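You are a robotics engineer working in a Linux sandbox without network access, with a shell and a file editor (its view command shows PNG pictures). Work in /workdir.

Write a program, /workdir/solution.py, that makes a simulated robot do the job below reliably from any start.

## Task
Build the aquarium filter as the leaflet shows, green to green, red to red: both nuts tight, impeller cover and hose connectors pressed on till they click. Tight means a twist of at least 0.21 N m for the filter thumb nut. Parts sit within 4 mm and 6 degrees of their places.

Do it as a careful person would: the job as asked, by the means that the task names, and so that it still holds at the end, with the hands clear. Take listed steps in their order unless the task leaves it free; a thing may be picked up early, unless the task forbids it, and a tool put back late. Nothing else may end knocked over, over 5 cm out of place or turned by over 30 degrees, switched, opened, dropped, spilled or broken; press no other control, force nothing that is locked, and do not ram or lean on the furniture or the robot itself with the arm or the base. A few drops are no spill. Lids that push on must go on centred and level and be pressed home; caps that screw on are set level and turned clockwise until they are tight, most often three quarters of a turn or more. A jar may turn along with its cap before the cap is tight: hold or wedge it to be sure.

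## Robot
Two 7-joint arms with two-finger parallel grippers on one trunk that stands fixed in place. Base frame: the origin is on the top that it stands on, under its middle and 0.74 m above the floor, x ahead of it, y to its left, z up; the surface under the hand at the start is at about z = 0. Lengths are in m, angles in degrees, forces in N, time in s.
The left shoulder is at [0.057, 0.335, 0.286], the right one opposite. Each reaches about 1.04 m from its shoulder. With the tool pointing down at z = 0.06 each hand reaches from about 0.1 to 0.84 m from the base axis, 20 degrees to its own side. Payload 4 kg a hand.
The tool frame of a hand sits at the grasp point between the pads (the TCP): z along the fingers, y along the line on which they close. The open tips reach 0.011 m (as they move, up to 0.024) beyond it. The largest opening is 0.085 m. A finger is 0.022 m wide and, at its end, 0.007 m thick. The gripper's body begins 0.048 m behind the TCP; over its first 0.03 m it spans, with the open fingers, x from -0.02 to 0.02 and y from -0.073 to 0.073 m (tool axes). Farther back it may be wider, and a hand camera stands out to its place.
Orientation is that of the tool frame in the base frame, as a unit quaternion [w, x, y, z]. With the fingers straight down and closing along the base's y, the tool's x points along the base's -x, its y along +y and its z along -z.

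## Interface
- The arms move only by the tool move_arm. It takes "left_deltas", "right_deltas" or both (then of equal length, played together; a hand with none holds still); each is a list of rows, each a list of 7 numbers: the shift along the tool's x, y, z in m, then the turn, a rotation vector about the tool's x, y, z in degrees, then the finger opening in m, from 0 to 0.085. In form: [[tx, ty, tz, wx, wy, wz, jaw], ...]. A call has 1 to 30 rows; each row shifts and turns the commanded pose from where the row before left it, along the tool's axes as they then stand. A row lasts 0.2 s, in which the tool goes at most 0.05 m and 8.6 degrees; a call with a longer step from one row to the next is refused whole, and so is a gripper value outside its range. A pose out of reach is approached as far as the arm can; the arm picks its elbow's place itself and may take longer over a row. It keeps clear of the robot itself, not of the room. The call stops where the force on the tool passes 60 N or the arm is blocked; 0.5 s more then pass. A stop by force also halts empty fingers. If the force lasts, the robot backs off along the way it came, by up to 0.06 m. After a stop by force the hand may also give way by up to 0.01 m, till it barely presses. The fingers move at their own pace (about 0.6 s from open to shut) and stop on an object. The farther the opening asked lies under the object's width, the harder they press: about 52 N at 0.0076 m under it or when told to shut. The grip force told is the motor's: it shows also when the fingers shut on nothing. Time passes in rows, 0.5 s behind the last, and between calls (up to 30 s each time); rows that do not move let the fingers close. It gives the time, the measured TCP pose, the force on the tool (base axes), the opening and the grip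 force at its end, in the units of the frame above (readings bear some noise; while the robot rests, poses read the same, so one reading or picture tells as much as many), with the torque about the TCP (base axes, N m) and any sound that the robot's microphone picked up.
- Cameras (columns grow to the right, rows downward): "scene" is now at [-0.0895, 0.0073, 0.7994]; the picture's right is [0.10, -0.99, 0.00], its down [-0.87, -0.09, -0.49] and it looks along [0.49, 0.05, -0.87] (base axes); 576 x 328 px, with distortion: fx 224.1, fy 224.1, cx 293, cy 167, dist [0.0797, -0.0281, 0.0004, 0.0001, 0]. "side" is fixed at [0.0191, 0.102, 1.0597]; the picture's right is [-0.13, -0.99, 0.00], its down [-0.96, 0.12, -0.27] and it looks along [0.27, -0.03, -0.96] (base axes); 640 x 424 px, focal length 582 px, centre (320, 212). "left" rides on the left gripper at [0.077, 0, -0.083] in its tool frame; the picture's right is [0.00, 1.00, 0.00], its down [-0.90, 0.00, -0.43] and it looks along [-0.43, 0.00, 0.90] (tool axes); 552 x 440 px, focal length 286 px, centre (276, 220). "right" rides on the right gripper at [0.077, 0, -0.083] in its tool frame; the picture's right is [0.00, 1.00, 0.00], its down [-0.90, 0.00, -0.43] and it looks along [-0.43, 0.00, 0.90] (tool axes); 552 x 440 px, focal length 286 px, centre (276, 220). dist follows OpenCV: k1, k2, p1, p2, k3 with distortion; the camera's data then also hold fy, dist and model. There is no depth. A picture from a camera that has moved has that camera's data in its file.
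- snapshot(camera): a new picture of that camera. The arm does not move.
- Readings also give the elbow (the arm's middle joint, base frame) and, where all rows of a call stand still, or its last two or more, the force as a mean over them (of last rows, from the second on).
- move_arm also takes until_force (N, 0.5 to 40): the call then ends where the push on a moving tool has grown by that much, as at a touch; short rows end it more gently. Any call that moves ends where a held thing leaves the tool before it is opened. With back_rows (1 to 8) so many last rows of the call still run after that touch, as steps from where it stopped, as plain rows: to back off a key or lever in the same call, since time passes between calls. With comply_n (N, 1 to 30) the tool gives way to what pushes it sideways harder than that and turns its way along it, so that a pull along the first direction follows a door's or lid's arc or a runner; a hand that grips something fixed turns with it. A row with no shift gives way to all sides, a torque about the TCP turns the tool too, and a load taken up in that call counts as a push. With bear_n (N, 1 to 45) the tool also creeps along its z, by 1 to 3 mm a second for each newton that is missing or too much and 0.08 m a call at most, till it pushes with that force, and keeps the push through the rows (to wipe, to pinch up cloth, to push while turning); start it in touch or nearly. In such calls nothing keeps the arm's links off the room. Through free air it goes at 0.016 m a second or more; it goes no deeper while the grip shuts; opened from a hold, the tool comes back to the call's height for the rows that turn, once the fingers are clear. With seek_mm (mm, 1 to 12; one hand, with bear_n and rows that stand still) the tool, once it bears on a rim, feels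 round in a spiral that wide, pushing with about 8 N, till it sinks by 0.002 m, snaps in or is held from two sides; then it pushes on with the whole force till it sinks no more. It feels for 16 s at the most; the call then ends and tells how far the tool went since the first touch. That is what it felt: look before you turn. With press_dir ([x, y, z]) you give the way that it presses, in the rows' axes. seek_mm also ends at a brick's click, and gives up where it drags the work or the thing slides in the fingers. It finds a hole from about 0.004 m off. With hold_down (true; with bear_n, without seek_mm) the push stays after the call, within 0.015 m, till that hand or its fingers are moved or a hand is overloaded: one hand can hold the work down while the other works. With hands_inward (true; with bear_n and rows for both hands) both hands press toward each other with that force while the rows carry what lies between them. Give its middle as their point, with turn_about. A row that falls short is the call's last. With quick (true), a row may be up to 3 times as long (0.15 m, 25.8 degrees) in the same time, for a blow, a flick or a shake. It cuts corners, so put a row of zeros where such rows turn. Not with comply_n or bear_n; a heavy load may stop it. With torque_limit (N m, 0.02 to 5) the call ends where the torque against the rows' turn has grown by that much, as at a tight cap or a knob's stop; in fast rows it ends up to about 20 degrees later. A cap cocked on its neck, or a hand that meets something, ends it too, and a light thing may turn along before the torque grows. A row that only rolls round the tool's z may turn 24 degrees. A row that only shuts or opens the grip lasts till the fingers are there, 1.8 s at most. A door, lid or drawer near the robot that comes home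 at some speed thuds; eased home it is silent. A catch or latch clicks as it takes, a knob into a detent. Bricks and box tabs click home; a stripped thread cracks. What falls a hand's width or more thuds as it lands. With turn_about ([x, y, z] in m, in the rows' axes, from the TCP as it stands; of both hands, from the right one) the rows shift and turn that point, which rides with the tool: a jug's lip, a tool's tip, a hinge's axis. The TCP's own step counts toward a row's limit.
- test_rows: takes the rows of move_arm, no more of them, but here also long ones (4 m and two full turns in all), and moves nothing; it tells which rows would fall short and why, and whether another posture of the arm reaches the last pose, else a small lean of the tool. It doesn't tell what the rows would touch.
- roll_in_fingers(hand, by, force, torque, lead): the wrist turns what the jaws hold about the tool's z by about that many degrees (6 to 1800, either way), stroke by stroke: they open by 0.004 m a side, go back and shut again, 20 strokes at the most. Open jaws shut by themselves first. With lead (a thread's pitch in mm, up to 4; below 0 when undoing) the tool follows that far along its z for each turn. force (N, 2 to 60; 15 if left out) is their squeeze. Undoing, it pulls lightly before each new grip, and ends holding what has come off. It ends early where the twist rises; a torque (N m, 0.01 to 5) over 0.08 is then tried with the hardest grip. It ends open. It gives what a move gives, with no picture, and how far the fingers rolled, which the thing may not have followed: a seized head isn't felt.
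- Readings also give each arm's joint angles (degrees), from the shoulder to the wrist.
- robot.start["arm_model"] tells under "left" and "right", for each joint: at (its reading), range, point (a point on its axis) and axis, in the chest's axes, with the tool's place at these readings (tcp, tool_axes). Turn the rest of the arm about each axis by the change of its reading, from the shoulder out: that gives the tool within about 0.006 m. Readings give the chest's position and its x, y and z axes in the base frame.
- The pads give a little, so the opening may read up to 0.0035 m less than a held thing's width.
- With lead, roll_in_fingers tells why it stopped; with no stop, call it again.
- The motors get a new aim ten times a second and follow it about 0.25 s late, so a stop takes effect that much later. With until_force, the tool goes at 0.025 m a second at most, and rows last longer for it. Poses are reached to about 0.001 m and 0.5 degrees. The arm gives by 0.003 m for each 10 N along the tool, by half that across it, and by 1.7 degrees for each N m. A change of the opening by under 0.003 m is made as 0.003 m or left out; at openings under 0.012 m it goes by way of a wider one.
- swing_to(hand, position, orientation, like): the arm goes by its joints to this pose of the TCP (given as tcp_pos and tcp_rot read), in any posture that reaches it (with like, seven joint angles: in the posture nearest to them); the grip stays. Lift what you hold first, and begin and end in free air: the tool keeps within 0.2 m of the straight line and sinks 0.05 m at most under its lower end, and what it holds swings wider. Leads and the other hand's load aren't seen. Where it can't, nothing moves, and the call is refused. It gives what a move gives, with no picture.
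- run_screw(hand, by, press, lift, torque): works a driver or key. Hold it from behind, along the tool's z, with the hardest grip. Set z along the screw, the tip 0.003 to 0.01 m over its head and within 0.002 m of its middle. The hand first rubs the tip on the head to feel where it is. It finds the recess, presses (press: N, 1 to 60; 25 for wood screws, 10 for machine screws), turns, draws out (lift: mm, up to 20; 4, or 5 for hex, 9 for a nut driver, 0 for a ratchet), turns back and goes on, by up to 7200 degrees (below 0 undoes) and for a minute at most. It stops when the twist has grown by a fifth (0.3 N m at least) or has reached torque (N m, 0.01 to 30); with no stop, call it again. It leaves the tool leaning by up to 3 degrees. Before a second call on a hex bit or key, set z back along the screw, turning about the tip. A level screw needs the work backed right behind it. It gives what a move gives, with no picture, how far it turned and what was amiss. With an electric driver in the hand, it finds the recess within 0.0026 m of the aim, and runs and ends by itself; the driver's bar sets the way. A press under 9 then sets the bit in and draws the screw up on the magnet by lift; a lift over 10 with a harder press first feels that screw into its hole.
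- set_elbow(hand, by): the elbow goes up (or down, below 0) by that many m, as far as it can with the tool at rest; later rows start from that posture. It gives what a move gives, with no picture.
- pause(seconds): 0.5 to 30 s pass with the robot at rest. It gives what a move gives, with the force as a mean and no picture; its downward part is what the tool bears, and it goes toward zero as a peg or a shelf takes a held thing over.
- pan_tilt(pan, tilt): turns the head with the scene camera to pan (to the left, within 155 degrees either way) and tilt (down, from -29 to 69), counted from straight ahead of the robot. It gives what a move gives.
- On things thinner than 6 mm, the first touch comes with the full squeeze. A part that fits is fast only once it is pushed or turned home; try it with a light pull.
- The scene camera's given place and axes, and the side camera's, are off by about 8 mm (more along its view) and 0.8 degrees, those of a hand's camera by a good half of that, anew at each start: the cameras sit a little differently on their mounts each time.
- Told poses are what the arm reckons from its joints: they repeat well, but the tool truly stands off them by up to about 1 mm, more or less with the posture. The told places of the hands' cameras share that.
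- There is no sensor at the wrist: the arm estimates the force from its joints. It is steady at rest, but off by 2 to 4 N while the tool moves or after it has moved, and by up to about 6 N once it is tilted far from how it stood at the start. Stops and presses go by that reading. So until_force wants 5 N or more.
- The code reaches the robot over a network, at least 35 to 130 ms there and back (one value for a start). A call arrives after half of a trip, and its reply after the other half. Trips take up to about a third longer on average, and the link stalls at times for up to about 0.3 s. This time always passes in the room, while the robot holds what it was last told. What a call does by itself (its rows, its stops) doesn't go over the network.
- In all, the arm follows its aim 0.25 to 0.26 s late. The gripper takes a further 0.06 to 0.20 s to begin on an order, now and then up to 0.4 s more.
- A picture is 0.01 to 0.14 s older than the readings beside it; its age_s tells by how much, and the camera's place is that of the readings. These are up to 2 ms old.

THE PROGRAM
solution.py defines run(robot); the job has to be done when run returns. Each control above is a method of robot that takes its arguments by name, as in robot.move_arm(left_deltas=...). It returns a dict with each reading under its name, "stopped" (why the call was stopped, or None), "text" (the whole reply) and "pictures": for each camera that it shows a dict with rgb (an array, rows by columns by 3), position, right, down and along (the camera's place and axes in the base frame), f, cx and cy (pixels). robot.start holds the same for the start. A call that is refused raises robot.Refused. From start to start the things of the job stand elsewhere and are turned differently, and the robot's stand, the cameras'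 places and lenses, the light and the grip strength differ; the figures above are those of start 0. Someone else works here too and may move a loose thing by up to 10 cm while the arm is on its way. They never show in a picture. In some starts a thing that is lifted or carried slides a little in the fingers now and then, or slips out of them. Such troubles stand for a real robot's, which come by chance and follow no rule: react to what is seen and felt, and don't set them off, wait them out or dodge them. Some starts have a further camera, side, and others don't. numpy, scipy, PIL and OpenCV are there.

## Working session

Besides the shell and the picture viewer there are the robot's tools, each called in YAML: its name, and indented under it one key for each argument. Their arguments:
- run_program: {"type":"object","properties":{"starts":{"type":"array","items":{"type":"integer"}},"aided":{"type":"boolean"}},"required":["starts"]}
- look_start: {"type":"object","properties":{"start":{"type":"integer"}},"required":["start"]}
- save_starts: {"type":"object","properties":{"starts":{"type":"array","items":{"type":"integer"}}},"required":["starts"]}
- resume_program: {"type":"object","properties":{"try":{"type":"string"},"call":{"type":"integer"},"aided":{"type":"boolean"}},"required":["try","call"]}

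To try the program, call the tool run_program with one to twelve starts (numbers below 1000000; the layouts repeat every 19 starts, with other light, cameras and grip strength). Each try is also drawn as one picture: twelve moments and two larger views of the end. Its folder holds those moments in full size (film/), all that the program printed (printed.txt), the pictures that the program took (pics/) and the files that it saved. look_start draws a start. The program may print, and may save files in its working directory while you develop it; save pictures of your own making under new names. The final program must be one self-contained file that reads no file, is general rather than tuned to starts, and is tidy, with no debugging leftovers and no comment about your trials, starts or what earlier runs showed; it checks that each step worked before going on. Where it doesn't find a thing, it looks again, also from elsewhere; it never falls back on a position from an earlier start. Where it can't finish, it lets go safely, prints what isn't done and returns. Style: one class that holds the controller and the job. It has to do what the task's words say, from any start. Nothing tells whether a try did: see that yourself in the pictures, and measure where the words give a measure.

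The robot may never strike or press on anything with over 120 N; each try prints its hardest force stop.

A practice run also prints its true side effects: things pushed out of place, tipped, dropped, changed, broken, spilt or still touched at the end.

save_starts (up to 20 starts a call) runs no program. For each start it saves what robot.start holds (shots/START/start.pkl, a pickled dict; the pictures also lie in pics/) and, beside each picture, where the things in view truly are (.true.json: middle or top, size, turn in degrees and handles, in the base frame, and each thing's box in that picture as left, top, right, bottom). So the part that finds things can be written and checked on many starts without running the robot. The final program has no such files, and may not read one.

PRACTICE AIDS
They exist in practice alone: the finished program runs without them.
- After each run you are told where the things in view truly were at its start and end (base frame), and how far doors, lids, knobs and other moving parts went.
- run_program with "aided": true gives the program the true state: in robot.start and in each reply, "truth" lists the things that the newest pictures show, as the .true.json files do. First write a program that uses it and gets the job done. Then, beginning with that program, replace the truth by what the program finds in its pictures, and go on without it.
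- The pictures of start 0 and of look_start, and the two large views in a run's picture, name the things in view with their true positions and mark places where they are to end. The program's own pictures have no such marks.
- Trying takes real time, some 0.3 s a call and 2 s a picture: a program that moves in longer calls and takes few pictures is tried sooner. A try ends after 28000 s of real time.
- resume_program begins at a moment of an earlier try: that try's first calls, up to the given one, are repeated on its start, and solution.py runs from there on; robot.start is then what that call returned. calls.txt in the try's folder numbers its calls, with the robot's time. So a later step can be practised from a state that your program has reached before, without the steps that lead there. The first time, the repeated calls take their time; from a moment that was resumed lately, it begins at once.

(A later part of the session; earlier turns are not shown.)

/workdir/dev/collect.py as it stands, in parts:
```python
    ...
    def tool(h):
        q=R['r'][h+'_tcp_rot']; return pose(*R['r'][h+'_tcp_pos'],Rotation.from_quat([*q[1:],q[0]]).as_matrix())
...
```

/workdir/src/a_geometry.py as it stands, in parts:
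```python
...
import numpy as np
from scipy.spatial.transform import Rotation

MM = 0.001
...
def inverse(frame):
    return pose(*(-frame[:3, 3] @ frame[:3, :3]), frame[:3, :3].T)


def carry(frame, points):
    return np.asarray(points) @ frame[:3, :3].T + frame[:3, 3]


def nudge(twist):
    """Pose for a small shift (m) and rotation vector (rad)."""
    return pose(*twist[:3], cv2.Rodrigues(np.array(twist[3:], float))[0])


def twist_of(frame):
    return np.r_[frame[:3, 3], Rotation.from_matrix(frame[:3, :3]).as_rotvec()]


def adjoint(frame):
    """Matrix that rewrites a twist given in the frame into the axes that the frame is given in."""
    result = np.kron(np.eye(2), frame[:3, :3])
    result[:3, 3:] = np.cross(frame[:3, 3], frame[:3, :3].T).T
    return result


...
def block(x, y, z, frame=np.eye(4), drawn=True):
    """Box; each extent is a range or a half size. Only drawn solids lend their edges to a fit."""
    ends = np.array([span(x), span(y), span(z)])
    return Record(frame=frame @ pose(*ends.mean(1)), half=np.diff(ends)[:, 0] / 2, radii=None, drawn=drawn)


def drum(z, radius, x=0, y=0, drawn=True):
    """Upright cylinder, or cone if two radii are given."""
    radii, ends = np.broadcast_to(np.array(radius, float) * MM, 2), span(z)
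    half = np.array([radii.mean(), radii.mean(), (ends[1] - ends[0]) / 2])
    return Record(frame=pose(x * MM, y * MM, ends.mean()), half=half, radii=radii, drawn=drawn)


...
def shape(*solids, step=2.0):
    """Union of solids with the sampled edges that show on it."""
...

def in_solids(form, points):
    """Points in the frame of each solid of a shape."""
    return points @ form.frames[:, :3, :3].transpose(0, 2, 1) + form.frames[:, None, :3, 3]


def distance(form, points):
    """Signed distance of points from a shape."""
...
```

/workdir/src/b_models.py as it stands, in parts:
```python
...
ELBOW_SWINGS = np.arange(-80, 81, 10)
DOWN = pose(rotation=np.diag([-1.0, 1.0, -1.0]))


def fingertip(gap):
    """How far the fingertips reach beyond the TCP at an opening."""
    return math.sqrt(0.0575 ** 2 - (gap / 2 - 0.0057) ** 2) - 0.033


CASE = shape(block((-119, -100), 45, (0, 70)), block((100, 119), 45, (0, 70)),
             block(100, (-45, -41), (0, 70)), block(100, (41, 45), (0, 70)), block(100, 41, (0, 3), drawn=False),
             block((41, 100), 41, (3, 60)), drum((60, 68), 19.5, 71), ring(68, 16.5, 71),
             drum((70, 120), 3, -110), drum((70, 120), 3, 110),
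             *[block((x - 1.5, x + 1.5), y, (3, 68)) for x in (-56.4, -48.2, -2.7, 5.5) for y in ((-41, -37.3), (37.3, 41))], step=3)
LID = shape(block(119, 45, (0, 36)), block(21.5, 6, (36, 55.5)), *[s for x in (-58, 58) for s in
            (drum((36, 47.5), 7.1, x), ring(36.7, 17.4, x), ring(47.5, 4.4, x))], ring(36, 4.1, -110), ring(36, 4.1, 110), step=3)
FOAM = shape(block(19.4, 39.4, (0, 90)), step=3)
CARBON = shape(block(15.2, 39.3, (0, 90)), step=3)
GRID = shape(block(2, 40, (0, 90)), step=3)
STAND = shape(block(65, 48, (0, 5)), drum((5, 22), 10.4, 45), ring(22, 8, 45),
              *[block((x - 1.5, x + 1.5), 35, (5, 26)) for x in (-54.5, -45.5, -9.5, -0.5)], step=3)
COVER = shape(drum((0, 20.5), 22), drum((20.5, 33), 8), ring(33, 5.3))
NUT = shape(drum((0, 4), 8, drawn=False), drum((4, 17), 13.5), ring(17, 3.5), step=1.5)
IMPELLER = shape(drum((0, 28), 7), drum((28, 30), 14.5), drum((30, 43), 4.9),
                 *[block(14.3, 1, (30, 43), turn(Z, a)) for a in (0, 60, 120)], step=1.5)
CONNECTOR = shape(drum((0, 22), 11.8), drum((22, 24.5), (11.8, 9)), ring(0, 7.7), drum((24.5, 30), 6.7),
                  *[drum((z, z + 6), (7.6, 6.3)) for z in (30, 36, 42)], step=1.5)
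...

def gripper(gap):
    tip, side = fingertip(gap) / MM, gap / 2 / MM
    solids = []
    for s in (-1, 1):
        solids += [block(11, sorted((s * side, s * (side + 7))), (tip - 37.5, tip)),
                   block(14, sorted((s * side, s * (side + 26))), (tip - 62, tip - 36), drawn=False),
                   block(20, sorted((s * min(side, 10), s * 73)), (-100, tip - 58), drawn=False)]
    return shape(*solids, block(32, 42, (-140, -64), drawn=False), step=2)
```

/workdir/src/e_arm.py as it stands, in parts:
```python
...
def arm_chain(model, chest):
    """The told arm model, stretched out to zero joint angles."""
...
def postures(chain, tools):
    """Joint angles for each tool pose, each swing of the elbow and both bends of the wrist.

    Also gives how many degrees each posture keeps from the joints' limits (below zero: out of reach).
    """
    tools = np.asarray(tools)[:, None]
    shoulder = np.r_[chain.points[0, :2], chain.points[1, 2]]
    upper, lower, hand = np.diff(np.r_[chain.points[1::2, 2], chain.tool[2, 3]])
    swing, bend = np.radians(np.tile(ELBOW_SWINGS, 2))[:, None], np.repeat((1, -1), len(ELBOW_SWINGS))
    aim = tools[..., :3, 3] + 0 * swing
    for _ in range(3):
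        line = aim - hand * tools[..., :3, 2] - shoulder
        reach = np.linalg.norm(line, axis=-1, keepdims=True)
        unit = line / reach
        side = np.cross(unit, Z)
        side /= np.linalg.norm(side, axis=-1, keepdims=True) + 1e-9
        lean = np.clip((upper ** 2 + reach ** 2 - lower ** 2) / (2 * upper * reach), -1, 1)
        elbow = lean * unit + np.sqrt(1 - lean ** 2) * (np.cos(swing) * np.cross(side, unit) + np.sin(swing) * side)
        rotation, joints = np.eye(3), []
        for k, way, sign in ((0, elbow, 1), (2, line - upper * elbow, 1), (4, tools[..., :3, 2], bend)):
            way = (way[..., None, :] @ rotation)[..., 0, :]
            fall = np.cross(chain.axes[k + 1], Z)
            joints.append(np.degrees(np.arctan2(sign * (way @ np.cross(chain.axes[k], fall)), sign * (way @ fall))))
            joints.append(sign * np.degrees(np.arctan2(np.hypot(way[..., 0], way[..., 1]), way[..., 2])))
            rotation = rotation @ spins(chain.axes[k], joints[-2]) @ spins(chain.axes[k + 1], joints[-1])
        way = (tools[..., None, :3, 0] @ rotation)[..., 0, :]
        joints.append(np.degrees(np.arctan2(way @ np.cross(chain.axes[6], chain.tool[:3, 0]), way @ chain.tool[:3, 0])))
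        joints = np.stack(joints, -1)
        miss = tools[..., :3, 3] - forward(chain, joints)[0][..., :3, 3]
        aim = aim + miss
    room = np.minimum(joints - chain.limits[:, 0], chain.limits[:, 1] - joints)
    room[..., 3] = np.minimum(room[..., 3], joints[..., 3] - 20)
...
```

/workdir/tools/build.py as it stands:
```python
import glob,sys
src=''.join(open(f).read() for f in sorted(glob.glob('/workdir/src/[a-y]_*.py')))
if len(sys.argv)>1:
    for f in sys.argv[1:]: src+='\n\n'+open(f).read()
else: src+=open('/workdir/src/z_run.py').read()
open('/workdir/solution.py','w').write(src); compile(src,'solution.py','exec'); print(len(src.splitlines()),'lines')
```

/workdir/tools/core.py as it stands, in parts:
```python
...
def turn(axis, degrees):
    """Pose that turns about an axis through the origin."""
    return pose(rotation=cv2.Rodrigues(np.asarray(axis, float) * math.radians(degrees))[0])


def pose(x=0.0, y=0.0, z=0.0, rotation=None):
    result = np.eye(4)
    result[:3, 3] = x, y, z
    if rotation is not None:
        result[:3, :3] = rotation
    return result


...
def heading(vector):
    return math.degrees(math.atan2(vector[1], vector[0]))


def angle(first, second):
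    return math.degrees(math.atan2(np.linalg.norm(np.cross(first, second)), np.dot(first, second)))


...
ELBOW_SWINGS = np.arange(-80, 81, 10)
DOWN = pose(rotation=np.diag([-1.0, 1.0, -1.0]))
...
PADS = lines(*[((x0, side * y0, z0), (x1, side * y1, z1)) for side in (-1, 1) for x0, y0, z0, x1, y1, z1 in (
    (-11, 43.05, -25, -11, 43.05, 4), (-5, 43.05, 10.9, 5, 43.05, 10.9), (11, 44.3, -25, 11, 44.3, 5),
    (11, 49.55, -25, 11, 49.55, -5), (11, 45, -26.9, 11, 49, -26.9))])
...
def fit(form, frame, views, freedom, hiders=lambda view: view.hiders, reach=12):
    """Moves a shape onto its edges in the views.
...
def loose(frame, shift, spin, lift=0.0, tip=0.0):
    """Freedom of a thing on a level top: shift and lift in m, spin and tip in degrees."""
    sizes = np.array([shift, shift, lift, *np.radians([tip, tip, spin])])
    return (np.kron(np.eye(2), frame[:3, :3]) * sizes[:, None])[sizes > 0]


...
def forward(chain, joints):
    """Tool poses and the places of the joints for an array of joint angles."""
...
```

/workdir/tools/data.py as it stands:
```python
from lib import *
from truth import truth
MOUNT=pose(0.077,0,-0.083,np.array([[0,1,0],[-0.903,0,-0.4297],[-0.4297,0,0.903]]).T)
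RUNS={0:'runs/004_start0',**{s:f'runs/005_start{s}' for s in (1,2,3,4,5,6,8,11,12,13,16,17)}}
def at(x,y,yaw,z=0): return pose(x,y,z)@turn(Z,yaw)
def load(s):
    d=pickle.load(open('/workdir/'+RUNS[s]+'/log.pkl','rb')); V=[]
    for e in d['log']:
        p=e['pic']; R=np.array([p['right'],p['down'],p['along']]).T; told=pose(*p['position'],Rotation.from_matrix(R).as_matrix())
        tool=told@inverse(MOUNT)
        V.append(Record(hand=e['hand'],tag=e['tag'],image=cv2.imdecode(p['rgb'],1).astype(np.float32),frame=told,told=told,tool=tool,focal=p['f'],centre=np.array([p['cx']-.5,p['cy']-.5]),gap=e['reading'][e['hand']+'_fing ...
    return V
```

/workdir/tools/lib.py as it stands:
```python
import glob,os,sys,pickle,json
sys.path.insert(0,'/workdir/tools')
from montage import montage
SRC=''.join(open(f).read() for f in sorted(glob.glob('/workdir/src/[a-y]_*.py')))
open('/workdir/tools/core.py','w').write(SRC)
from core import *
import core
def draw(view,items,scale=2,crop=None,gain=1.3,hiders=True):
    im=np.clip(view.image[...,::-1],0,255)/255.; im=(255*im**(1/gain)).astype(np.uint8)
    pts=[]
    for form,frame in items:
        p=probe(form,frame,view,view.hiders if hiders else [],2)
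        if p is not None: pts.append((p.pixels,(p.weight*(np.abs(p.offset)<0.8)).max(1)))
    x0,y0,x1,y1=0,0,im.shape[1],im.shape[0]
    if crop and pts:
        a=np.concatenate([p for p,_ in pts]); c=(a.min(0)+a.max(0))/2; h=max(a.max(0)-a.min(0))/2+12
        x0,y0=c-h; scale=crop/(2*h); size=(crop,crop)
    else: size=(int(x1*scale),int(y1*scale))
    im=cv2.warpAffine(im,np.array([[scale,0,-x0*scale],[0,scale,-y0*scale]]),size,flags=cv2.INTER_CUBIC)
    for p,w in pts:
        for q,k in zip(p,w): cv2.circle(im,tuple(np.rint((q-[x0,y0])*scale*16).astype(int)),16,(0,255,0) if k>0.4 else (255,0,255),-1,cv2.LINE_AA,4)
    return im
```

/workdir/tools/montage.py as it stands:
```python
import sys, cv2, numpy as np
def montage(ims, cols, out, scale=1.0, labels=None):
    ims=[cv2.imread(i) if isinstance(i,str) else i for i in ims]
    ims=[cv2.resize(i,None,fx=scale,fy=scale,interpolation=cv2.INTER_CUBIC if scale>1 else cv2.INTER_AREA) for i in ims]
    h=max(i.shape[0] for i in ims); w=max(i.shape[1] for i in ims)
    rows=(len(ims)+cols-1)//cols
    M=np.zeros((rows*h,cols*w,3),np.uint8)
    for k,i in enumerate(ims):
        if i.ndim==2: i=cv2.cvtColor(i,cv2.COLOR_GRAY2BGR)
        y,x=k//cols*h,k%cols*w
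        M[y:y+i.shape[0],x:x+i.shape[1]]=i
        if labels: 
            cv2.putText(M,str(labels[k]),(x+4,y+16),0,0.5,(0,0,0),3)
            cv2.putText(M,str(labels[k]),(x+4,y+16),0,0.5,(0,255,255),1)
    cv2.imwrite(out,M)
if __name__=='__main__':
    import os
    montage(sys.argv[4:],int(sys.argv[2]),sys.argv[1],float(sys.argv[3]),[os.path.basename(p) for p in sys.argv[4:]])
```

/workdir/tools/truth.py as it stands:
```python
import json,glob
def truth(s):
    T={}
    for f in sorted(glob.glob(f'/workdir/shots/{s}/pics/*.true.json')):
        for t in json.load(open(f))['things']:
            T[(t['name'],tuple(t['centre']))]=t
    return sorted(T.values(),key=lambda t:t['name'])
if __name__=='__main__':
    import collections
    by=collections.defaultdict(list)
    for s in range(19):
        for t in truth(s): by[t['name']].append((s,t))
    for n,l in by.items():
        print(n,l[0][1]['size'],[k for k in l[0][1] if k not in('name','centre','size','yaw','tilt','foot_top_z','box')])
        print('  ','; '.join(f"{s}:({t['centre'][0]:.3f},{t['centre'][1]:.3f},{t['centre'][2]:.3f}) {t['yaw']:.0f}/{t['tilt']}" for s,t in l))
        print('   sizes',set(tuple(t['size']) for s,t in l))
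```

```bash
cd /workdir
python - <<'E'
s=open('src/e_arm.py').read()
s=s.replace("each swing of the elbow and both bends of the wrist.","and each swing of the elbow.").replace("for each tool pose, and each","for each tool pose and each")
s=s.replace("swing, bend = np.radians(np.tile(ELBOW_SWINGS, 2))[:, None], np.repeat((1, -1), len(ELBOW_SWINGS))","swing = np.radians(ELBOW_SWINGS)[:, None]")
s=s.replace("for k, way, sign in ((0, elbow, 1), (2, line - upper * elbow, 1), (4, tools[..., :3, 2], bend)):","for k, way in ((0, elbow), (2, line - upper * elbow), (4, tools[..., :3, 2])):")
s=s.replace("np.arctan2(sign * (way @ np.cross(chain.axes[k], fall)), sign * (way @ fall))","np.arctan2(way @ np.cross(chain.axes[k], fall), way @ fall)").replace("joints.append(sign * np.degrees","joints.append(np.degrees")
open('src/e_arm.py','w').write(s)
E
cat > tools/t0.py <<'E'
from data import *
np.set_printoptions(suppress=True,linewidth=200,precision=3)
r=pickle.load(open('shots/0/start.pkl','rb'))
for h in ('left','right'):
    ch=arm_chain(r['arm_model'][h],r['chest position']); print(ch.limits.T, ch.points.T, ch.tool[:3,3])
    for x,y in ((0.3,0.07),(0.07,-0.03),(0.45,0.37),(0.16,-0.414),(0.06,-0.23),(0.06,-0.69),(0.54,-0.1)):
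        T=[pose(x,y,z)@turn(Z,yaw)@DOWN for z in (0.03,0.3) for yaw in range(-180,180,30)]
        J,room=postures(ch,T); print(h,x,y,np.round(room.max(1)).astype(int), np.round(room[:,8]).astype(int))
print([k for k in r])
print(r['text'][:1500])
E
python tools/t0.py
```

```text
[[-175. -126. -175.    2. -175. -117. -175.]
 [ 175.  126.  175.  145.  175.  117.  175.]] [[0.06  0.06  0.06  0.06  0.06  0.06  0.06 ]
 [0.33  0.335 0.342 0.335 0.329 0.329 0.328]
 [0.158 0.286 0.496 0.707 0.915 1.021 1.188]] [0.06  0.328 1.33 ]
left 0.3 0.07 [23 23 22 23 23 23 23 23 23 23 23 23 44 44 44 44 35 38 44 44 44 44 44 44] [21 21 21 21  8 12 21 21 21 21 21 21 44 44 44 38  8 12 42 44 44 44 44 44]
left 0.07 -0.03 [24 23 24 24 24 24 24 24 24 24 24 24 44 44 36 31 40 44 44 44 44 44 44 44] [22 22 22 -3 22 22 22 22 22 22 22 22 44 44 27 -3 23 44 44 44 44 44 44 44]
left 0.45 0.37 [30 30 30 30 29 29 30 30 30 30 30 30 43 43 43 43 43 41 34 38 43 43 43 43] [28 28 28 28 28 28  1 19 28 28 28 28 43 43 43 43 43 31  1 19 43 43 43 43]
left 0.16 -0.414 [-1 -1 -1 -1 -1 -1 -1 -1 -1 -1 -1 -1 -1 -1 -1 -1 -1 -1 -1 -1 -1 -1 -1 -1] [-1 -1 -1 -1 -1 -1 -1 -1 -1 -1 -1 -1 -1 -1 -1 -1 -1 -1 -1 -1 -1 -1 -1 -1]
left 0.06 -0.23 [62 62 57 38 57 61 62 62 62 62 62 62 30 30 30 20 30 30 30 30 30 30 30 30] [61 55 25 -5 25 55 61 61 61 61 61 61 30 30 25 -5 25 30 30 30 30 30 30 30]
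left 0.06 -0.69 [-1 -1 -1 -1 -1 -1 -1 -1 -1 -1 -1 -1 -1 -1 -1 -1 -1 -1 -1 -1 -1 -1 -1 -1] [-1 -1 -1 -1 -1 -1 -1 -1 -1 -1 -1 -1 -1 -1 -1 -1 -1 -1 -1 -1 -1 -1 -1 -1]
left 0.54 -0.1 [39 39 39 39 39 36 37 39 39 39 39 39  4  4  4  4  4  3  4  4  4  4  4  4] [38 37 37 37 13  7 37 37 37 38 38 38  3  3  3  3  3  3  3  3  3  3  3  3]
[[-175. -126. -175.    2. -175. -117. -175.]
 [ 175.  126.  175.  145.  175.  117.  175.]] [[ 0.06   0.06   0.06   0.06   0.06   0.06   0.06 ]
 [-0.33  -0.336 -0.342 -0.335 -0.329 -0.329 -0.329]
 [ 0.158  0.286  0.496  0.707  0.915  1.021  1.188]] [ 0.06  -0.329  1.33 ]
right 0.3 0.07 [44 44 44 44 44 44 44 44 44 42 43 44 39 39 39 39 39 39 39 37 27 37 39 39] [43 43 43 43 43 43 43 24 -4 26 43 43 39 39 39 39 39 39 39 24 -4 26 39 39]
right 0.07 -0.03 [13 13 13 13 13 13 13 13 13 13 13 13 39 39 39 39 39 39 39 39 39 33 27 39] [11 11 11 11 11 11 11 11 11 -3 11 11 37 37 37 37 37 37 37 37 23 -3 27 37]
right 0.45 0.37 [-1 -1 -1 -1 -1 -1 -1 -1 -1 -1 -1 -1 -1 -1 -1 -1 -1 -1 -1 -1 -1 -1 -1 -1] [-1 -1 -1 -1 -1 -1 -1 -1 -1 -1 -1 -1 -1 -1 -1 -1 -1 -1 -1 -1 -1 -1 -1 -1]
right 0.16 -0.414 [-19 -19 -19 -19 -19 -19 -19 -19 -19 -19 -19 -19  20  20  20  20  20  20  20  20  20  20  20  20] [-20 -20 -20 -20 -20 -20 -20 -20 -20 -20 -20 -20  -5  -5  -5  -5  -5  -5  -5  -5  -5  -5  -5  -5]
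right 0.06 -0.23 [-27 -27 -27 -27 -27 -27 -27 -27 -27 -27 -27 -27  18  18  18  18  18  18  18  18  18  18  18  18] [-29 -29 -29 -29 -29 -29 -29 -29 -29 -29 -29 -29  -5  -5  -5  -5  -5  -5  -5  -5  -5  -5  -5  -5]
right 0.06 -0.69 [24 24 24 24 24 23 23 24 24 24 24 24 44 44 36 30 42 44 44 44 44 44 44 44] [22 22 22 -5 22 22 22 22 22 22 22 22 44 44 25 -5 25 44 44 44 44 44 44 44]
right 0.54 -0.1 [58 58 58 58 58 58 57 46 56 57 58 58 33 33 33 33 33 33 32 23 33 33 33 33] [57 57 57 57 57 50 20  0 30 57 57 57 33 33 33 33 33 33 20  0 30 33 33 33]
['stopped', 'text', 'time', 'left_tcp_pos', 'left_tcp_rot', 'left_wrist_force', 'left_torque', 'left_finger_gap', 'left_finger_force', 'left_joint angles', 'left_elbow', 'right_tcp_pos', 'right_tcp_rot', 'right_wrist_force', 'right_torque', 'right_finger_gap', 'right_finger_force', 'right_joint angles', 'right_elbow', 'chest position', 'chest axes', 'head pan, tilt', 'pictures', 'arm_model']
time: 0.0
left_tcp_pos: [0.4132, 0.2014, 0.3121]
left_tcp_rot: [0.001, -0.001, 1.0, -0.001]
left_wrist_force: [0.0, 0.0, 0.0]
left_torque: [0.0, 0.0, 0.0]
left_finger_gap: 0.0853
left_finger_force: 0.1
left_joint angles: [-28.0, 20.3, -65.2, 93.4, 18.6, 78.3, 140.3]
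left_elbow: [0.18, 0.4039, 0.6831]
right_tcp_pos: [0.4377, -0.1402, 0.3084]
right_tcp_rot: [0.0, 0.0, 1.0, 0.0]
right_wrist_force: [0.0, 0.0, 0.0]
right_torque: [0.0, 0.0, 0.0]
right_finger_gap: 0.0853
right_finger_force: 0.0
right_joint angles: [1.3, 19.7, -35.6, 86.2, 11.6, 77.8, 142.3]
right_elbow: [0.199, -0.3329, 0.683]
chest position: [-0.0, -0.0001, 0.2858]
chest axes: [[1.0, 0.0, 0.0], [0.0, 1.0, 0.0], [0.0, 0.0, 1.0]]
head pan, tilt: [5.9, 60.7]
```

```bash
cd /workdir && python - <<'E'
s=open('src/a_geometry.py').read()
s=s.replace('''def in_solids''','''def skin(form, step=6 * MM):
    """Points all over a shape's surface."""
    low, high = form.corners.min(0), form.corners.max(0)
    axes = [np.linspace(a, b, 2 + int((b - a) / step)) for a, b in zip(low, high)]
    points = np.stack(np.meshgrid(*axes), -1).reshape(-1, 3)
    return np.r_[points[np.abs(distance(form, points) + step / 2) < step * 0.51], form.edges[:, 0]]


def in_solids''',1)
open('src/a_geometry.py','w').write(s)
s=open('src/b_models.py').read()
s=s[:s.index('def gripper')]+'''def gripper(gap, whole=False):
    """The fingers and their linkage at an opening; whole, also the camera and the wrist."""
    tip, side = fingertip(gap) / MM, gap / 2 / MM
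    boxes = [(11, (side, side + 7), (tip - 38, tip)), (8, (side + 7, side + 11), (tip - 40, tip - 9)),
             (19, (side + 2, side + 17), (tip - 60, tip - 39)), (14, (side, side + 30), (tip - 60, tip - 46)),
             (20, (min(side, 10), 73), (-100, tip - 58))]
    solids = [block(x, sorted(way * np.array(y)), z, drawn=False) for x, y, z in boxes for way in (-1, 1)]
    solids += [block(32, 42, (-140, -64), drawn=False)]
    if whole:
        solids += [block((30, 97), 18, (-108, -66), drawn=False), block((30, 84), 47, (-168, -125), drawn=False),
                   drum((-350, -120), 49, drawn=False)]
    return shape(*solids)
'''
open('src/b_models.py','w').write(s)
E
cat > src/f_parts.py <<'E'


# ---------------------------------------------------------------- the parts and their places

def kind(form, width, tip, squeeze, yaws, entry):
    """How a sort of part is held and put in.

    The fingers close on the width with their tips at the height tip, by squeeze more than that, at one of the
    yaws; entry is how far over its seat the part first meets the filter (all in mm).
    """
    return Record(form=form, skin=skin(form), width=width * MM, tip=tip * MM, squeeze=squeeze * MM,
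                  yaws=list(yaws), entry=entry * MM)


ALL_ROUND = range(0, 360, 30)
KINDS = {
    'case': kind(CASE, 90, 0, 0, [], 0),
    'stand': kind(STAND, 96, 0, 0, [], 0),
    'impeller': kind(IMPELLER, 26, 36, 2.5, range(0, 360, 60), 36),
    'cover': kind(COVER, 16, 21.5, 6, ALL_ROUND, 15),
    'grid': kind(GRID, 4, 72, 3, (90, 270), 67),
    'carbon cartridge': kind(CARBON, 78.6, 72, 2.5, (0, 180), 90),
    'blue foam': kind(FOAM, 78.8, 72, 3, (0, 180), 90),
    'black foam': kind(FOAM, 78.8, 72, 3, (0, 180), 90),
    'lid': kind(LID, 43, 38, 7, (90, 270), 50),
    'nut': kind(NUT, 27, 4, 4, ALL_ROUND, 14),
    'red connector': kind(CONNECTOR, 15, 26, 6, ALL_ROUND, 11),
    'green connector': kind(CONNECTOR, 15, 26, 6, ALL_ROUND, 11),
}
LEAFLET = [('impeller', 71, 32), ('cover', 71, 60), ('grid', 1.4, 3), ('grid', -52.3, 3), ('carbon cartridge', 24, 3),
           ('blue foam', -25.4, 3), ('black foam', -79, 3), ('lid', 0, 70), ('nut', 110, 106), ('nut', -110, 106),
           ('red connector', 58, 106.7), ('green connector', -58, 106.7)]


def grip_on(sort, yaw):
    """Tool pose in a part's frame for the upright grip at a yaw."""
    return turn(Z, yaw) @ pose(z=sort.tip + fingertip(sort.width)) @ DOWN


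def raised(frame, height):
    return pose(z=height) @ frame


def at_height(frame, height):
    return raised(frame, height - frame[2, 3])


def beads(points, radius):
    """Balls (x, y, z, radius) strung closely along a line through the points."""
    string = np.concatenate([np.linspace(a, b, 2 + int(np.linalg.norm(np.subtract(b, a)) / 0.02))
                             for a, b in itertools.pairwise(points)])
    return np.c_[string, np.full(len(string), radius)]


def clearance(form, frames, balls):
    """How far the shape keeps from the balls, at each of its poses."""
    low, high = form.corners.min(0), form.corners.max(0)
    gaps = []
    for frame in frames:
        local = carry(inverse(frame), balls[:, :3])
        near = (np.maximum(low - local, local - high).max(1) - balls[:, 3]) < 0.04
        gaps.append((distance(form, local[near]) - balls[near, 3]).min(initial=0.04))
    return np.array(gaps)
E
cat > src/g_builder.py <<'E'


# ---------------------------------------------------------------- the robot and its job

class FilterBuilder:
    """Drives the two arms and builds the filter."""

    def __init__(self, robot):
        self.robot, self.reading = robot, robot.start
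        self.chains = {hand: arm_chain(robot.start['arm_model'][hand], robot.start['chest position']) for hand in HANDS}
        self.jaw = {hand: OPEN for hand in HANDS}
        self.mount = {hand: MOUNT for hand in HANDS}
        self.lens = {hand: MOUNT for hand in HANDS}
        self.parked = set()
        self.load = None
        self.parts = []
        self.case = None
        self.clutter = np.zeros((0, 4))

    # ------------------------------------------------------------ controller

    def call(self, control, **arguments):
        self.reading = getattr(self.robot, control)(**arguments)
        return self.reading['stopped']

    def tool(self, hand):
        w, x, y, z = self.reading[hand + '_tcp_rot']
        return pose(*self.reading[hand + '_tcp_pos'], Rotation.from_quat([x, y, z, w]).as_matrix())

    def joints(self, hand):
        return np.array(self.reading[hand + '_joint angles'])

    def step(self, hand, move, pace=0.035, **options):
        """Moves the tool straight by a pose given in its own frame, by the pace (m) a row at most."""
        twist = twist_of(move)
        count = max(1, math.ceil(max(np.linalg.norm(twist[:3]) / pace, np.linalg.norm(twist[3:]) / 0.12)))
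        rows = [[*(twist[:3] @ nudge(twist * k / count)[:3, :3] / count), *np.degrees(twist[3:] / count), self.jaw[hand]]
                for k in range(count)]
        for first in range(0, count, 30):
            stopped = self.call('move_arm', **{hand + '_deltas': np.array(rows[first:first + 30]).tolist()}, **options)
            if stopped:
                return stopped
        return None

    def glide(self, hand, goal, pace=0.035, **options):
        return self.step(hand, inverse(self.tool(hand)) @ goal, pace, **options)

    def hoist(self, hand, height, pace=0.035, **options):
        return self.glide(hand, raised(self.tool(hand), height), pace, **options)

    def set_jaw(self, hand, gap):
        self.jaw[hand] = float(np.clip(gap, 0, OPEN))
        self.step(hand, np.eye(4))

    def swing(self, hand, goal, joints):
        x, y, z, w = Rotation.from_matrix(goal[:3, :3]).as_quat().tolist()
        return self.call('swing_to', hand=hand, position=goal[:3, 3].tolist(), orientation=[w, x, y, z],
                         like=joints.tolist())

    def look(self, hand):
        """A picture from the hand's camera at rest."""
        self.call('pause', seconds=0.5)
        picture = self.robot.snapshot(camera=hand)['pictures'][hand]
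        axes = Rotation.from_matrix(np.transpose([picture['right'], picture['down'], picture['along']])).as_matrix()
        view = Record(hand=hand, image=picture['rgb'].astype(np.float32), told=pose(*picture['position'], axes),
                      focal=picture['f'], centre=np.array([picture['cx'], picture['cy']]) - 0.5,
                      tool=self.tool(hand), gap=self.reading[hand + '_finger_gap'])
        view.mount = inverse(view.tool) @ view.told
        return self.aim(view)

    def aim(self, view):
        """Sets a view's pose by what is known of its camera."""
        view.tool = view.told @ inverse(self.mount[view.hand])
        view.frame = view.tool @ self.lens[view.hand]
        view.hiders = [(gripper(view.gap), view.tool)]
        return view

    def calibrate(self, hand, views):
        """Finds how the camera sits on the hand from the open fingers, which stand still in all its pictures."""
        self.mount[hand] = pose(*np.mean([view.mount[:3, 3] for view in views], 0), MOUNT[:3, :3])
        blend = Record(image=np.mean([view.image for view in views], 0), frame=MOUNT, focal=views[0].focal,
                       centre=views[0].centre, hiders=[])
        freedom = MOUNT_DOUBT @ adjoint(MOUNT).T
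        pads = fit(PADS, fit(PADS, np.eye(4), [blend], freedom, reach=40).frame, [blend], 0.4 * freedom, reach=8)
        self.lens[hand] = inverse(pads.frame) @ MOUNT
        for view in views:
            self.aim(view)
        return pads.score

    # ------------------------------------------------------------ planning

    def body(self, hand):
        """Balls that fill the mast, the arms' pedestals and the other arm."""
        other = HANDS[hand == 'left']
        tool, places = forward(self.chains[other], self.joints(other))
        mast = turn(Z, self.reading['head pan, tilt'][0])
        return np.concatenate([
            beads([(0, 0, 0), (0, 0, 0.07)], 0.047), beads(carry(mast, [(-0.11, 0, 0.1), (0.055, 0, 0.1)]), 0.028),
            beads(carry(mast, [(0, 0, 0.1), (-0.12, 0, 0.8)]), 0.025), beads([*places[1::2], tool[:3, 3]], 0.06),
            *[beads([chain.points[0] * (1, 1, 0), chain.points[1]], 0.052) for chain in self.chains.values()]])

    def obstacles(self, hand, but=None):
        """Balls that stand for all that the hand must not touch."""
        points = np.concatenate([np.zeros((0, 3))] + [carry(part.frame, part.sort.skin) for part in self.parts
                                                      if part is not but and part.frame is not None])
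        body = self.body(hand)
        return np.r_[np.c_[points, np.zeros(len(points))], self.clutter, body + (0, 0, 0, BODY_MARGIN)]

    def stances(self, hand, goals, top):
        """For each goal, the joint angles high over it and how awkward it is for the arm to go down to it."""
        columns = [at_height(goal, height) for goal in goals for height in (goal[2, 3], max(top, goal[2, 3]))]
        joints, room = postures(self.chains[hand], columns)
        links = forward(self.chains[hand], joints)[1][..., 3:6:2, :]
        forearm = np.linspace(links[..., 0, :], links[..., 1, :], 5)
        body = self.body(hand)
        body = body[np.linalg.norm(body[:, :2] - self.chains[hand].points[0, :2], axis=1) > 0.02]
        apart = (cdist(forearm.reshape(-1, 3), body[:, :3]) - body[:, 3]).min(1).reshape(forearm.shape[:-1]).min(0)
        cost = (np.where(room > 3, np.maximum(25 - room, 0) / 10, np.inf) + np.abs(ELBOW_SWINGS) / 60
                + np.maximum(0.11 - apart, 0) * 60)
        cost = cost.reshape(len(goals), 2, -1).max(1)
        return joints[1::2][np.arange(len(goals)), cost.argmin(1)], cost.min(1)

    def rate(self, hand, goals, gap, balls):
        """Cost of going down to each goal with this opening; infinite where the hand cannot."""
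        cost = self.stances(hand, goals, TRAVEL_HEIGHT)[1]
        whole = gripper(gap, whole=True)
        for k in np.flatnonzero(np.isfinite(cost)):
            room = clearance(whole, [raised(goals[k], height) for height in (0, 0.02, 0.05, 0.1, 0.17)], balls).min()
            cost[k] += 0.02 / min(room, 0.02) if room > 0.0007 else np.inf
        return cost

    def travel(self, hand, goal):
        """Goes up and across, high enough for all in the way, and ends straight over the goal."""
        self.park(HANDS[hand == 'left'])
        self.cross(hand, goal)
        self.parked.discard(hand)

    def cross(self, hand, goal):
        chain, balls = self.chains[hand], self.obstacles(hand, self.load and self.load.part)
        whole = gripper(self.jaw[hand], whole=True)
        for height in TRAVEL_HEIGHT + np.arange(4) * 0.05:
            start = at_height(self.tool(hand), max(height, self.tool(hand)[2, 3]))
            end = at_height(goal, max(height, goal[2, 3]))
            first, last = postures(chain, [start])[0][0], self.stances(hand, [goal], height)[0][0]
            first = first[np.abs(first - self.joints(hand)).sum(1).argmin()]
            path = forward(chain, np.linspace(first, last, 24))[0]
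            things = balls[balls[:, 3] < 0.02]
            room = clearance(whole, path, things).min()
            if self.load:
                room = min(room, clearance(self.load.part.sort.form, path @ self.load.hold, things).min())
            if room > 0.03:
                break
        if start[2, 3] > self.tool(hand)[2, 3] + 0.005:
            self.expect(not self.glide(hand, start), 'the hand was stopped on its way up')
        self.expect(not self.swing(hand, end, last), 'the hand was stopped on its way across')

    def park(self, hand):
        if hand not in self.parked:
            side = 1 if hand == 'left' else -1
            self.cross(hand, pose(0.25, side * 0.7, 0.45) @ turn(Z, side * 60) @ DOWN)
            self.parked.add(hand)

    @staticmethod
    def expect(condition, trouble):
        if not condition:
            raise RuntimeError(trouble)
E
python - <<'E'
s=open('/workdir/src/a_geometry.py').read()
s=s.replace("from scipy.spatial.transform","from scipy.spatial.distance import cdist\nfrom scipy.spatial.transform")
open('/workdir/src/a_geometry.py','w').write(s)
s=open('/workdir/src/b_models.py').read()
s=s.replace("DOWN = pose(rotation=np.diag([-1.0, 1.0, -1.0]))","""DOWN = pose(rotation=np.diag([-1.0, 1.0, -1.0]))
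HANDS = ('left', 'right')
OPEN = 0.085
MOUNT = pose(0.077, 0, -0.083) @ turn(Y, -25.48) @ turn(Z, 90)
MOUNT_DOUBT = np.diag([0.003, 0.003, 0.007, *np.radians([0.4] * 3)])
BODY_MARGIN = 0.01
TRAVEL_HEIGHT = 0.28""")
open('/workdir/src/b_models.py','w').write(s)
E
cd tools && python -c "
from lib import *
print(np.round(MOUNT,4)); print({k:len(v.skin) for k,v in KINDS.items()})"
```

```text
[[ 0.     -0.9027 -0.4302  0.077 ]
 [ 1.      0.      0.      0.    ]
 [ 0.     -0.4302  0.9027 -0.083 ]
 [ 0.      0.      0.      1.    ]]
{'case': 5498, 'stand': 1445, 'impeller': 489, 'cover': 403, 'grid': 742, 'carbon cartridge': 1620, 'blue foam': 1744, 'black foam': 1744, 'lid': 3815, 'nut': 181, 'red connector': 343, 'green connector': 343}
```

```bash
cd /workdir && cat > dev/base.py <<'E'
import pickle, time, traceback, os
np.set_printoptions(suppress=True, linewidth=200, precision=2)
LOGF = open('log.txt', 'w', buffering=1)
def log(*a): print(*a, file=LOGF)
def fmt(T): return '[%.1f %.1f %.1f yaw %.1f tilt %.1f]' % (*(T[:3, 3] / MM), heading(T[:3, 0]), angle(T[:3, 2], Z))
def fmtw(T):
    t = twist_of(T); return '(%.2f %.2f %.2f | %.2f %.2f %.2f)' % (*(t[:3] / MM), *np.degrees(t[3:]))
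TRUE = {'filter case': 'case', 'drip stand': 'stand', 'filter impeller': 'impeller', 'impeller cover': 'cover', 'filter grid': 'grid',
        'carbon cartridge': 'carbon cartridge', 'blue filter foam': 'blue foam', 'black filter foam': 'black foam', 'filter lid': 'lid',
        'filter thumb nut': 'nut', 'red hose connector': 'red connector', 'green hose connector': 'green connector'}
def true_frame(t):
    return pose(*t['centre']) @ turn(Z, t['yaw']) @ turn(Y, t['tilt'] if 'grid' not in t['name'] else 0) @ pose(z=-t['size'][2] / 2)
class Spy:
    def __init__(s, robot):
        s.robot, s.start, s.Refused, s.n, s.truth, s.hand = robot, robot.start, robot.Refused, 0, {}, 'right'
    def __getattr__(s, name):
        def f(**k):
            s.n += 1
            h = s.hand = k.get('hand') or ('left' if 'left_deltas' in k else 'right' if 'right_deltas' in k else s.hand)
            a = {x: y for x, y in k.items() if 'deltas' not in x and x not in ('orientation', 'like', 'hand')}
            if 'position' in a: a['position'] = np.round(a['position'], 3).tolist()
            if name == 'move_arm':
                r = np.array(k[h + '_deltas']); a['rows'] = len(r); a['sum'] = np.round(r.sum(0)[:6] * [1e3, 1e3, 1e3, 1, 1, 1], 1).tolist(); a['jaw'] = round(float(r[-1, 6]) * 1e3, 1)
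            try: o = getattr(s.robot, name)(**k)
            except s.robot.Refused as e:
                log('   #%d' % s.n, name, h, a, 'REFUSED', e); raise
            if name == 'snapshot': s.truth = o.get('truth'); log('   #%d snap' % s.n, k['camera'])
            elif h + '_tcp_pos' in o:
                extra = [l for l in o['text'].split('\n') if l.strip() and not l.startswith(('left_', 'right_', 'time', 'chest', 'head pan')) and 'joints allow' not in l and not l.startswith('truth')]
                log('   #%d t%.0f' % (s.n, o['time']), name, h[0], a, '->', (np.array(o[h + '_tcp_pos']) * 1e3).round(1).tolist(), 'F', o[h + '_wrist_force'], 'M', o[h + '_torque'],
                    'gap %.1f %.0fN' % (o[h + '_finger_gap'] * 1e3, o[h + '_finger_force']), 'STOP ' + str(o['stopped']) if o['stopped'] else '', ' | '.join(extra)[:500],
                    {x: y for x, y in o.items() if not x.startswith(('left', 'right', 'time', 'chest', 'head', 'text', 'stopped', 'pictures', 'truth'))} or '')
            return o
        return f
E
cat > dev/exp1.py <<'E'
class Dev(FilterBuilder):
    views = []
    def look(self, hand):
        v = super().look(hand); v.n = self.robot.n; v.truth = self.robot.truth; v.notes = []; self.views.append(v); return v
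    def dump(self):
        out = []
        for v in self.views:
            d = dict(vars(v)); d['image'] = cv2.imencode('.png', v.image.astype(np.uint8))[1]; d.pop('hiders'); out.append(d)
        pickle.dump(out, open('views.pkl', 'wb'))
    def seed(self, spots):
        seen = []
        for hand, s in (('right', -1), ('left', 1)):
            vs = []
            for x, y, yaw in spots:
                self.travel(hand, pose(x, s * y, 0.36) @ turn(Z, yaw) @ DOWN); vs.append(self.look(hand)); seen += vs[-1].truth
            log('calib', hand, self.calibrate(hand, vs), fmtw(inverse(MOUNT) @ self.lens[hand]), fmtw(inverse(MOUNT) @ self.mount[hand]))
        for t in {(t['name'], tuple(t['centre'])): t for t in seen + self.robot.start['truth']}.values():
            if t['name'] in TRUE:
                self.parts.append(Record(name=TRUE[t['name']], sort=KINDS[TRUE[t['name']]], frame=true_frame(t), done=False))
            elif 'leaflet' in t['name']:
                F = pose(*t['centre'][:2]) @ turn(Z, t['yaw'])
                P = [(x, y, min(0.265, (y + t['size'][1] / 2) * 1.75)) for x in np.arange(-0.21, 0.211, 0.01) for y in np.arange(-t['size'][1] / 2, t['size'][1] / 2, 0.005)]
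                self.clutter = np.r_[self.clutter, np.c_[carry(F, P), np.full(len(P), 0.004)]]
            else:
                P = carry(pose(*t['centre'][:2]) @ turn(Z, t['yaw']), skin(shape(block(t['size'][0] * 500, t['size'][1] * 500, (0, t['foot_top_z'][1] * 1e3))), 0.012))
                self.clutter = np.r_[self.clutter, np.c_[P, np.full(len(P), 0.003)]]
        self.case = [p for p in self.parts if p.name == 'case'][0]
    def hiders(self, part):
        return lambda v: v.hiders + [(p.sort.form, p.frame) for p in self.parts if p is not part and p.frame is not None]
    def refit(self, part, view, shift=0.002, spin=1.5, tip=0.0, reach=12, keep=True):
        rnd = part.name in ('cover', 'nut', 'red connector', 'green connector') and part.frame[2, 2] > 0.9
        f = fit(part.sort.form, part.frame, [view], loose(part.frame, shift, 0 if rnd else spin, 0.0006, tip), self.hiders(part), reach)
        log('refit', part.name, 'score %.2f n %d' % (f.score, f.count), fmt(f.frame), fmtw(inverse(part.frame) @ f.frame))
        view.notes.append((part.name, f.frame))
        if keep: part.frame = f.frame
        return f
    def refit_case(self, view):
        old = self.case.frame
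        self.refit(self.case, view, 0.0015, 0.7, 0.1)
        for p in self.parts:
            if p.done: p.frame = self.case.frame @ inverse(old) @ p.frame
    def in_hand(self, view):
        part, hold = self.load.part, self.load.hold
        free = np.diag([0.0015, 0.0002, 0.0015, *np.radians([0.3, 2, 0.5])]) @ adjoint(inverse(hold)).T
        f = fit(part.sort.form, view.tool @ hold, [view], free, self.hiders(part), 14)
        self.load.hold = inverse(view.tool) @ f.frame; part.frame = f.frame
        view.notes.append((part.name, f.frame))
        log('in hand', part.name, 'score %.2f n %d' % (f.score, f.count), 'change', fmtw(self.load.hold @ inverse(hold)))
    def fetch(self, hand, part, grip, width, squeeze):
        self.jaw[hand] = min(OPEN, width + 0.018)
        self.travel(hand, part.frame @ grip)
        self.glide(hand, raised(part.frame @ grip, 0.06))
        lying = part.frame[2, 2] < 0.9
        self.refit(part, self.look(hand), 0.002, 10 if part.name == 'impeller' else 2, 2 if part.name == 'grid' or lying else 0)
        self.glide(hand, raised(part.frame @ grip, 0.025))
        self.refit(part, self.look(hand), 0.001, 1, 1 if part.name == 'grid' or lying else 0)
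        self.glide(hand, raised(part.frame @ grip, 0.025))
        self.glide(hand, part.frame @ grip, 0.004, until_force=8)
        self.glide(hand, part.frame @ grip)
        self.set_jaw(hand, width - squeeze)
        self.load = Record(part=part, hold=inverse(grip))
        self.hoist(hand, 0.03, 0.01)
        self.in_hand(self.look(hand))
    def choose(self, part, seat):
        sort, best = part.sort, []
        for hand in HANDS:
            balls = self.obstacles(hand, part)
            picks = self.rate(hand, [part.frame @ grip_on(sort, y) for y in sort.yaws], min(OPEN, sort.width + 0.018), balls)
            places = self.rate(hand, [raised(seat, 0.005 * (part.name == 'impeller')) @ grip_on(sort, y) for y in sort.yaws], min(OPEN, sort.width + 0.008), balls)
            log(hand, picks, places)
            for i, j in itertools.product(range(len(picks)), repeat=2):
                if part.name != 'lid' or i == j: best.append((picks[i] + places[j] + (hand in self.parked) * 0.5, hand, sort.yaws[i], sort.yaws[j]))
        return min(best)
    def bring(self, name, x, z):
        part = [p for p in self.parts if p.name == name and not p.done][0]; sort = part.sort
        log('=====', name)
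        if part.frame[2, 2] < 0.9: self.stand_up(part)
        seat = pose(x * MM, 0, z * MM)
        cost, hand, a, b = self.choose(part, self.case.frame @ seat); log('plan', cost, hand, a, b)
        seat = seat @ turn(Z, b - a)
        self.fetch(hand, part, grip_on(sort, a), sort.width, sort.squeeze)
        goal = lambda h: self.case.frame @ raised(seat, h) @ inverse(self.load.hold)
        self.travel(hand, goal(0))
        for h in (0.03, 0.008, 0.008):
            self.glide(hand, goal(sort.entry + h))
            view = self.look(hand); part.frame = view.tool @ self.load.hold
            self.in_hand(view); self.refit_case(view)
            log('off', fmtw(inverse(self.case.frame @ raised(seat, sort.entry + h)) @ part.frame))
        self.step(hand, inverse(view.tool) @ goal(sort.entry + 0.008))
        return hand, part, seat, goal
    def depth(self, hand, seat):
        log('   at', fmtw(inverse(self.case.frame @ seat) @ self.tool(hand) @ self.load.hold))
    def leave(self, hand, part, seat, more=0.008):
        self.set_jaw(hand, max(0.013, part.sort.width + more)); self.load = None
        part.frame = self.case.frame @ seat; part.done = True
        self.hoist(hand, 0.03, 0.01); self.jaw[hand] = OPEN; self.hoist(hand, 0.04)
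        v = self.look(hand); self.refit_case(v)
        f = fit(part.sort.form, part.frame, [v], loose(part.frame, 0.001, 10 if part.name == 'impeller' else 0.5, 0.003, 1), self.hiders(part)); v.notes.append((part.name, f.frame))
        log('placed', '%.2f' % f.score, fmtw(inverse(part.frame) @ f.frame))
    def stand_up(self, part):
        axis = part.frame[:3, 2]; centre = carry(part.frame, [0, 0, 0.013]); best = []
        flat = pose(*centre) @ turn(Z, heading(axis))
        for hand in HANDS:
            balls = self.obstacles(hand, part)
            pick = raised(flat @ turn(Y, 50) @ turn(Z, 180) @ DOWN @ pose(z=-0.014), 0.001)
            for flip in (0, 180):
                g = inverse(part.frame) @ pick @ turn(Z, flip)
                c = self.rate(hand, [part.frame @ g], 0.042, balls)[0]
                downs = [pose(*centre[:2]) @ turn(Z, y) for y in ALL_ROUND]
                g2 = self.rate(hand, [d @ g for d in downs], 0.036, balls); log(hand, flip, c, g2)
                if (part.frame @ g)[2, 0] > 0: best.append((c + g2.min(), hand, g, downs[g2.argmin()]))
        cost, hand, g, down = min(best, key=lambda b: b[0])
        self.fetch(hand, part, g, 0.0236, 0.004)
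        self.travel(hand, down @ g)
        self.glide(hand, raised(down, 0.02) @ inverse(self.load.hold)); self.in_hand(self.look(hand))
        self.glide(hand, raised(down, 0.004) @ inverse(self.load.hold))
        self.hoist(hand, -0.008, 0.001, until_force=6)
        self.set_jaw(hand, 0.038); self.load = None; part.frame = down
        self.hoist(hand, 0.06, 0.01)
def run(robot):
    d = Dev(Spy(robot))
    try:
        d.seed([(0.3, 0.4, 0), (0.3, 0.1, 0), (0.4, 0.15, 180)])
        for name, x, z in LEAFLET:
            hand, part, seat, goal = d.bring(name, x, z); e = part.sort.entry
            if name == 'impeller':
                d.hoist(hand, -(e + 0.008 - 0.002), 0.002, until_force=6); d.depth(hand, seat); d.leave(hand, part, seat, 0.007)
            elif name == 'cover' or 'connector' in name:
                d.hoist(hand, -(e + 0.012), 0.001, until_force=6); d.depth(hand, seat)
                for f in (12, 20, 30, 45):
                    d.call('move_arm', **{hand + '_deltas': [[0] * 6 + [d.jaw[hand]]] * 5}, bear_n=f); d.depth(hand, seat)
                d.leave(hand, part, seat)
            elif name == 'nut':
                d.hoist(hand, -(e + 0.008), 0.001, until_force=6); d.depth(hand, seat)
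                for k in range(3):
                    d.call('roll_in_fingers', hand=hand, by=1800, force=15, torque=0.3, lead=2); d.depth(hand, seat); log(d.reading['text'])
                    if 'no stop' not in d.reading['text']: break
                d.leave(hand, part, seat, 0.01)
            else:
                s = d.hoist(hand, -0.016, 0.001, until_force=6); d.depth(hand, seat)
                if not s: s = d.hoist(hand, -(e - 0.012), 0.003, until_force=10); d.depth(hand, seat)
                if not s: s = d.hoist(hand, -0.007, 0.0007, until_force=6); d.depth(hand, seat)
                d.leave(hand, part, seat)
    except Exception:
        log(traceback.format_exc()); print(traceback.format_exc()[-600:])
    d.dump()
E
python tools/build.py dev/base.py dev/exp1.py
```

```text
851 lines
```

run_program:
  starts: [0]
  aided: true

```text
start 0: the program ran to its end; ended at 246 s after 108 calls; force stops 0; side effects: af grid1 is still touched; picture: runs/006_start0/film.png
truly, at the start (base frame, m): filter case middle [0.309, 0.071, 0.06], turned -89.0 degrees; filter impeller middle [0.166, 0.185, 0.022], turned 176.0 degrees; filter grid middle [0.282, 0.359, 0.05], turned -102.0 degrees; filter grid middle [0.273, 0.315, 0.05], turned -102.0 degrees; black filter foam middle [0.45, 0.264, 0.045], turned -62.0 degrees; blue filter foam middle [0.441, 0.169, 0.045], turned -152.0 degrees; carbon cartridge middle [0.456, 0.374, 0.045], turned 159.0 degrees; filter lid middle [0.44, -0.038, 0.028], turned 100.0 degrees; impeller cover middle [0.247, -0.112, 0.017], turned -145.0 degrees; filter thumb nut middle [0.228, -0.203, 0.009], turned 85.0 degrees; filter thumb nut middle [0.262, -0.269, 0.009], turned -164.0 degrees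; green hose connector middle [0.367, -0.205, 0.011], turned -158.0 degrees; red hose connector middle [0.211, -0.325, 0.011], turned -21.0 degrees; aquarium filter leaflet middle [0.623, 0.019, 0.133], turned -91.0 degrees; drip stand middle [0.272, 0.311, 0.013], turned -102.0 degrees; fountain crown middle [0.385, 0.468, 0.01], turned -90.0 degrees
truly, at the end (base frame, m): filter case middle [0.309, 0.07, 0.06], turned -89.0 degrees; filter impeller middle [0.309, -0.001, 0.054], turned -89.0 degrees; filter grid middle [0.282, 0.36, 0.278], turned -102.0 degrees; filter grid middle [0.272, 0.313, 0.05], turned -102.0 degrees; black filter foam middle [0.45, 0.264, 0.045], turned -62.0 degrees; blue filter foam middle [0.441, 0.169, 0.045], turned -152.0 degrees; carbon cartridge middle [0.456, 0.374, 0.045], turned 159.0 degrees; filter lid middle [0.44, -0.038, 0.028], turned 100.0 degrees; impeller cover middle [0.309, -0.001, 0.077], turned -155.0 degrees; filter thumb nut middle [0.228, -0.203, 0.009], turned 85.0 degrees; filter thumb nut middle [0.262, -0.269, 0.009], turned -164.0 degrees; green hose connector middle [0.367, -0.205, 0.011], turned -158.0 degrees; red hose connector middle [0.211, -0.325, 0.011], turned -21.0 degrees; drip stand middle [0.272, 0.311, 0.013], turned -102.0 degrees; medium fountain tier middle [0.28, 0.505, 0.017], turned -90.0 degrees; fountain crown middle [0.385, 0.468, 0.01], turned -90.0 degrees
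               like=joints.tolist())
                     ^^^^^^^^^^^^^^^^^^^^^
  File "solution.py", line 524, in call
    self.reading = getattr(self.robot, control)(**arguments)
                   ~~~~~~~~~~~~~~~~~~~~~~~~~~~~^^^^^^^^^^^^^
  File "solution.py", line 693, in f
    try: o = getattr(s.robot, name)(**k)
             ~~~~~~~~~~~~~~~~~~~~~~^^^^^
           ~~~~~~~~~~~~^^
Refused: it found no way there; nothing moved
```

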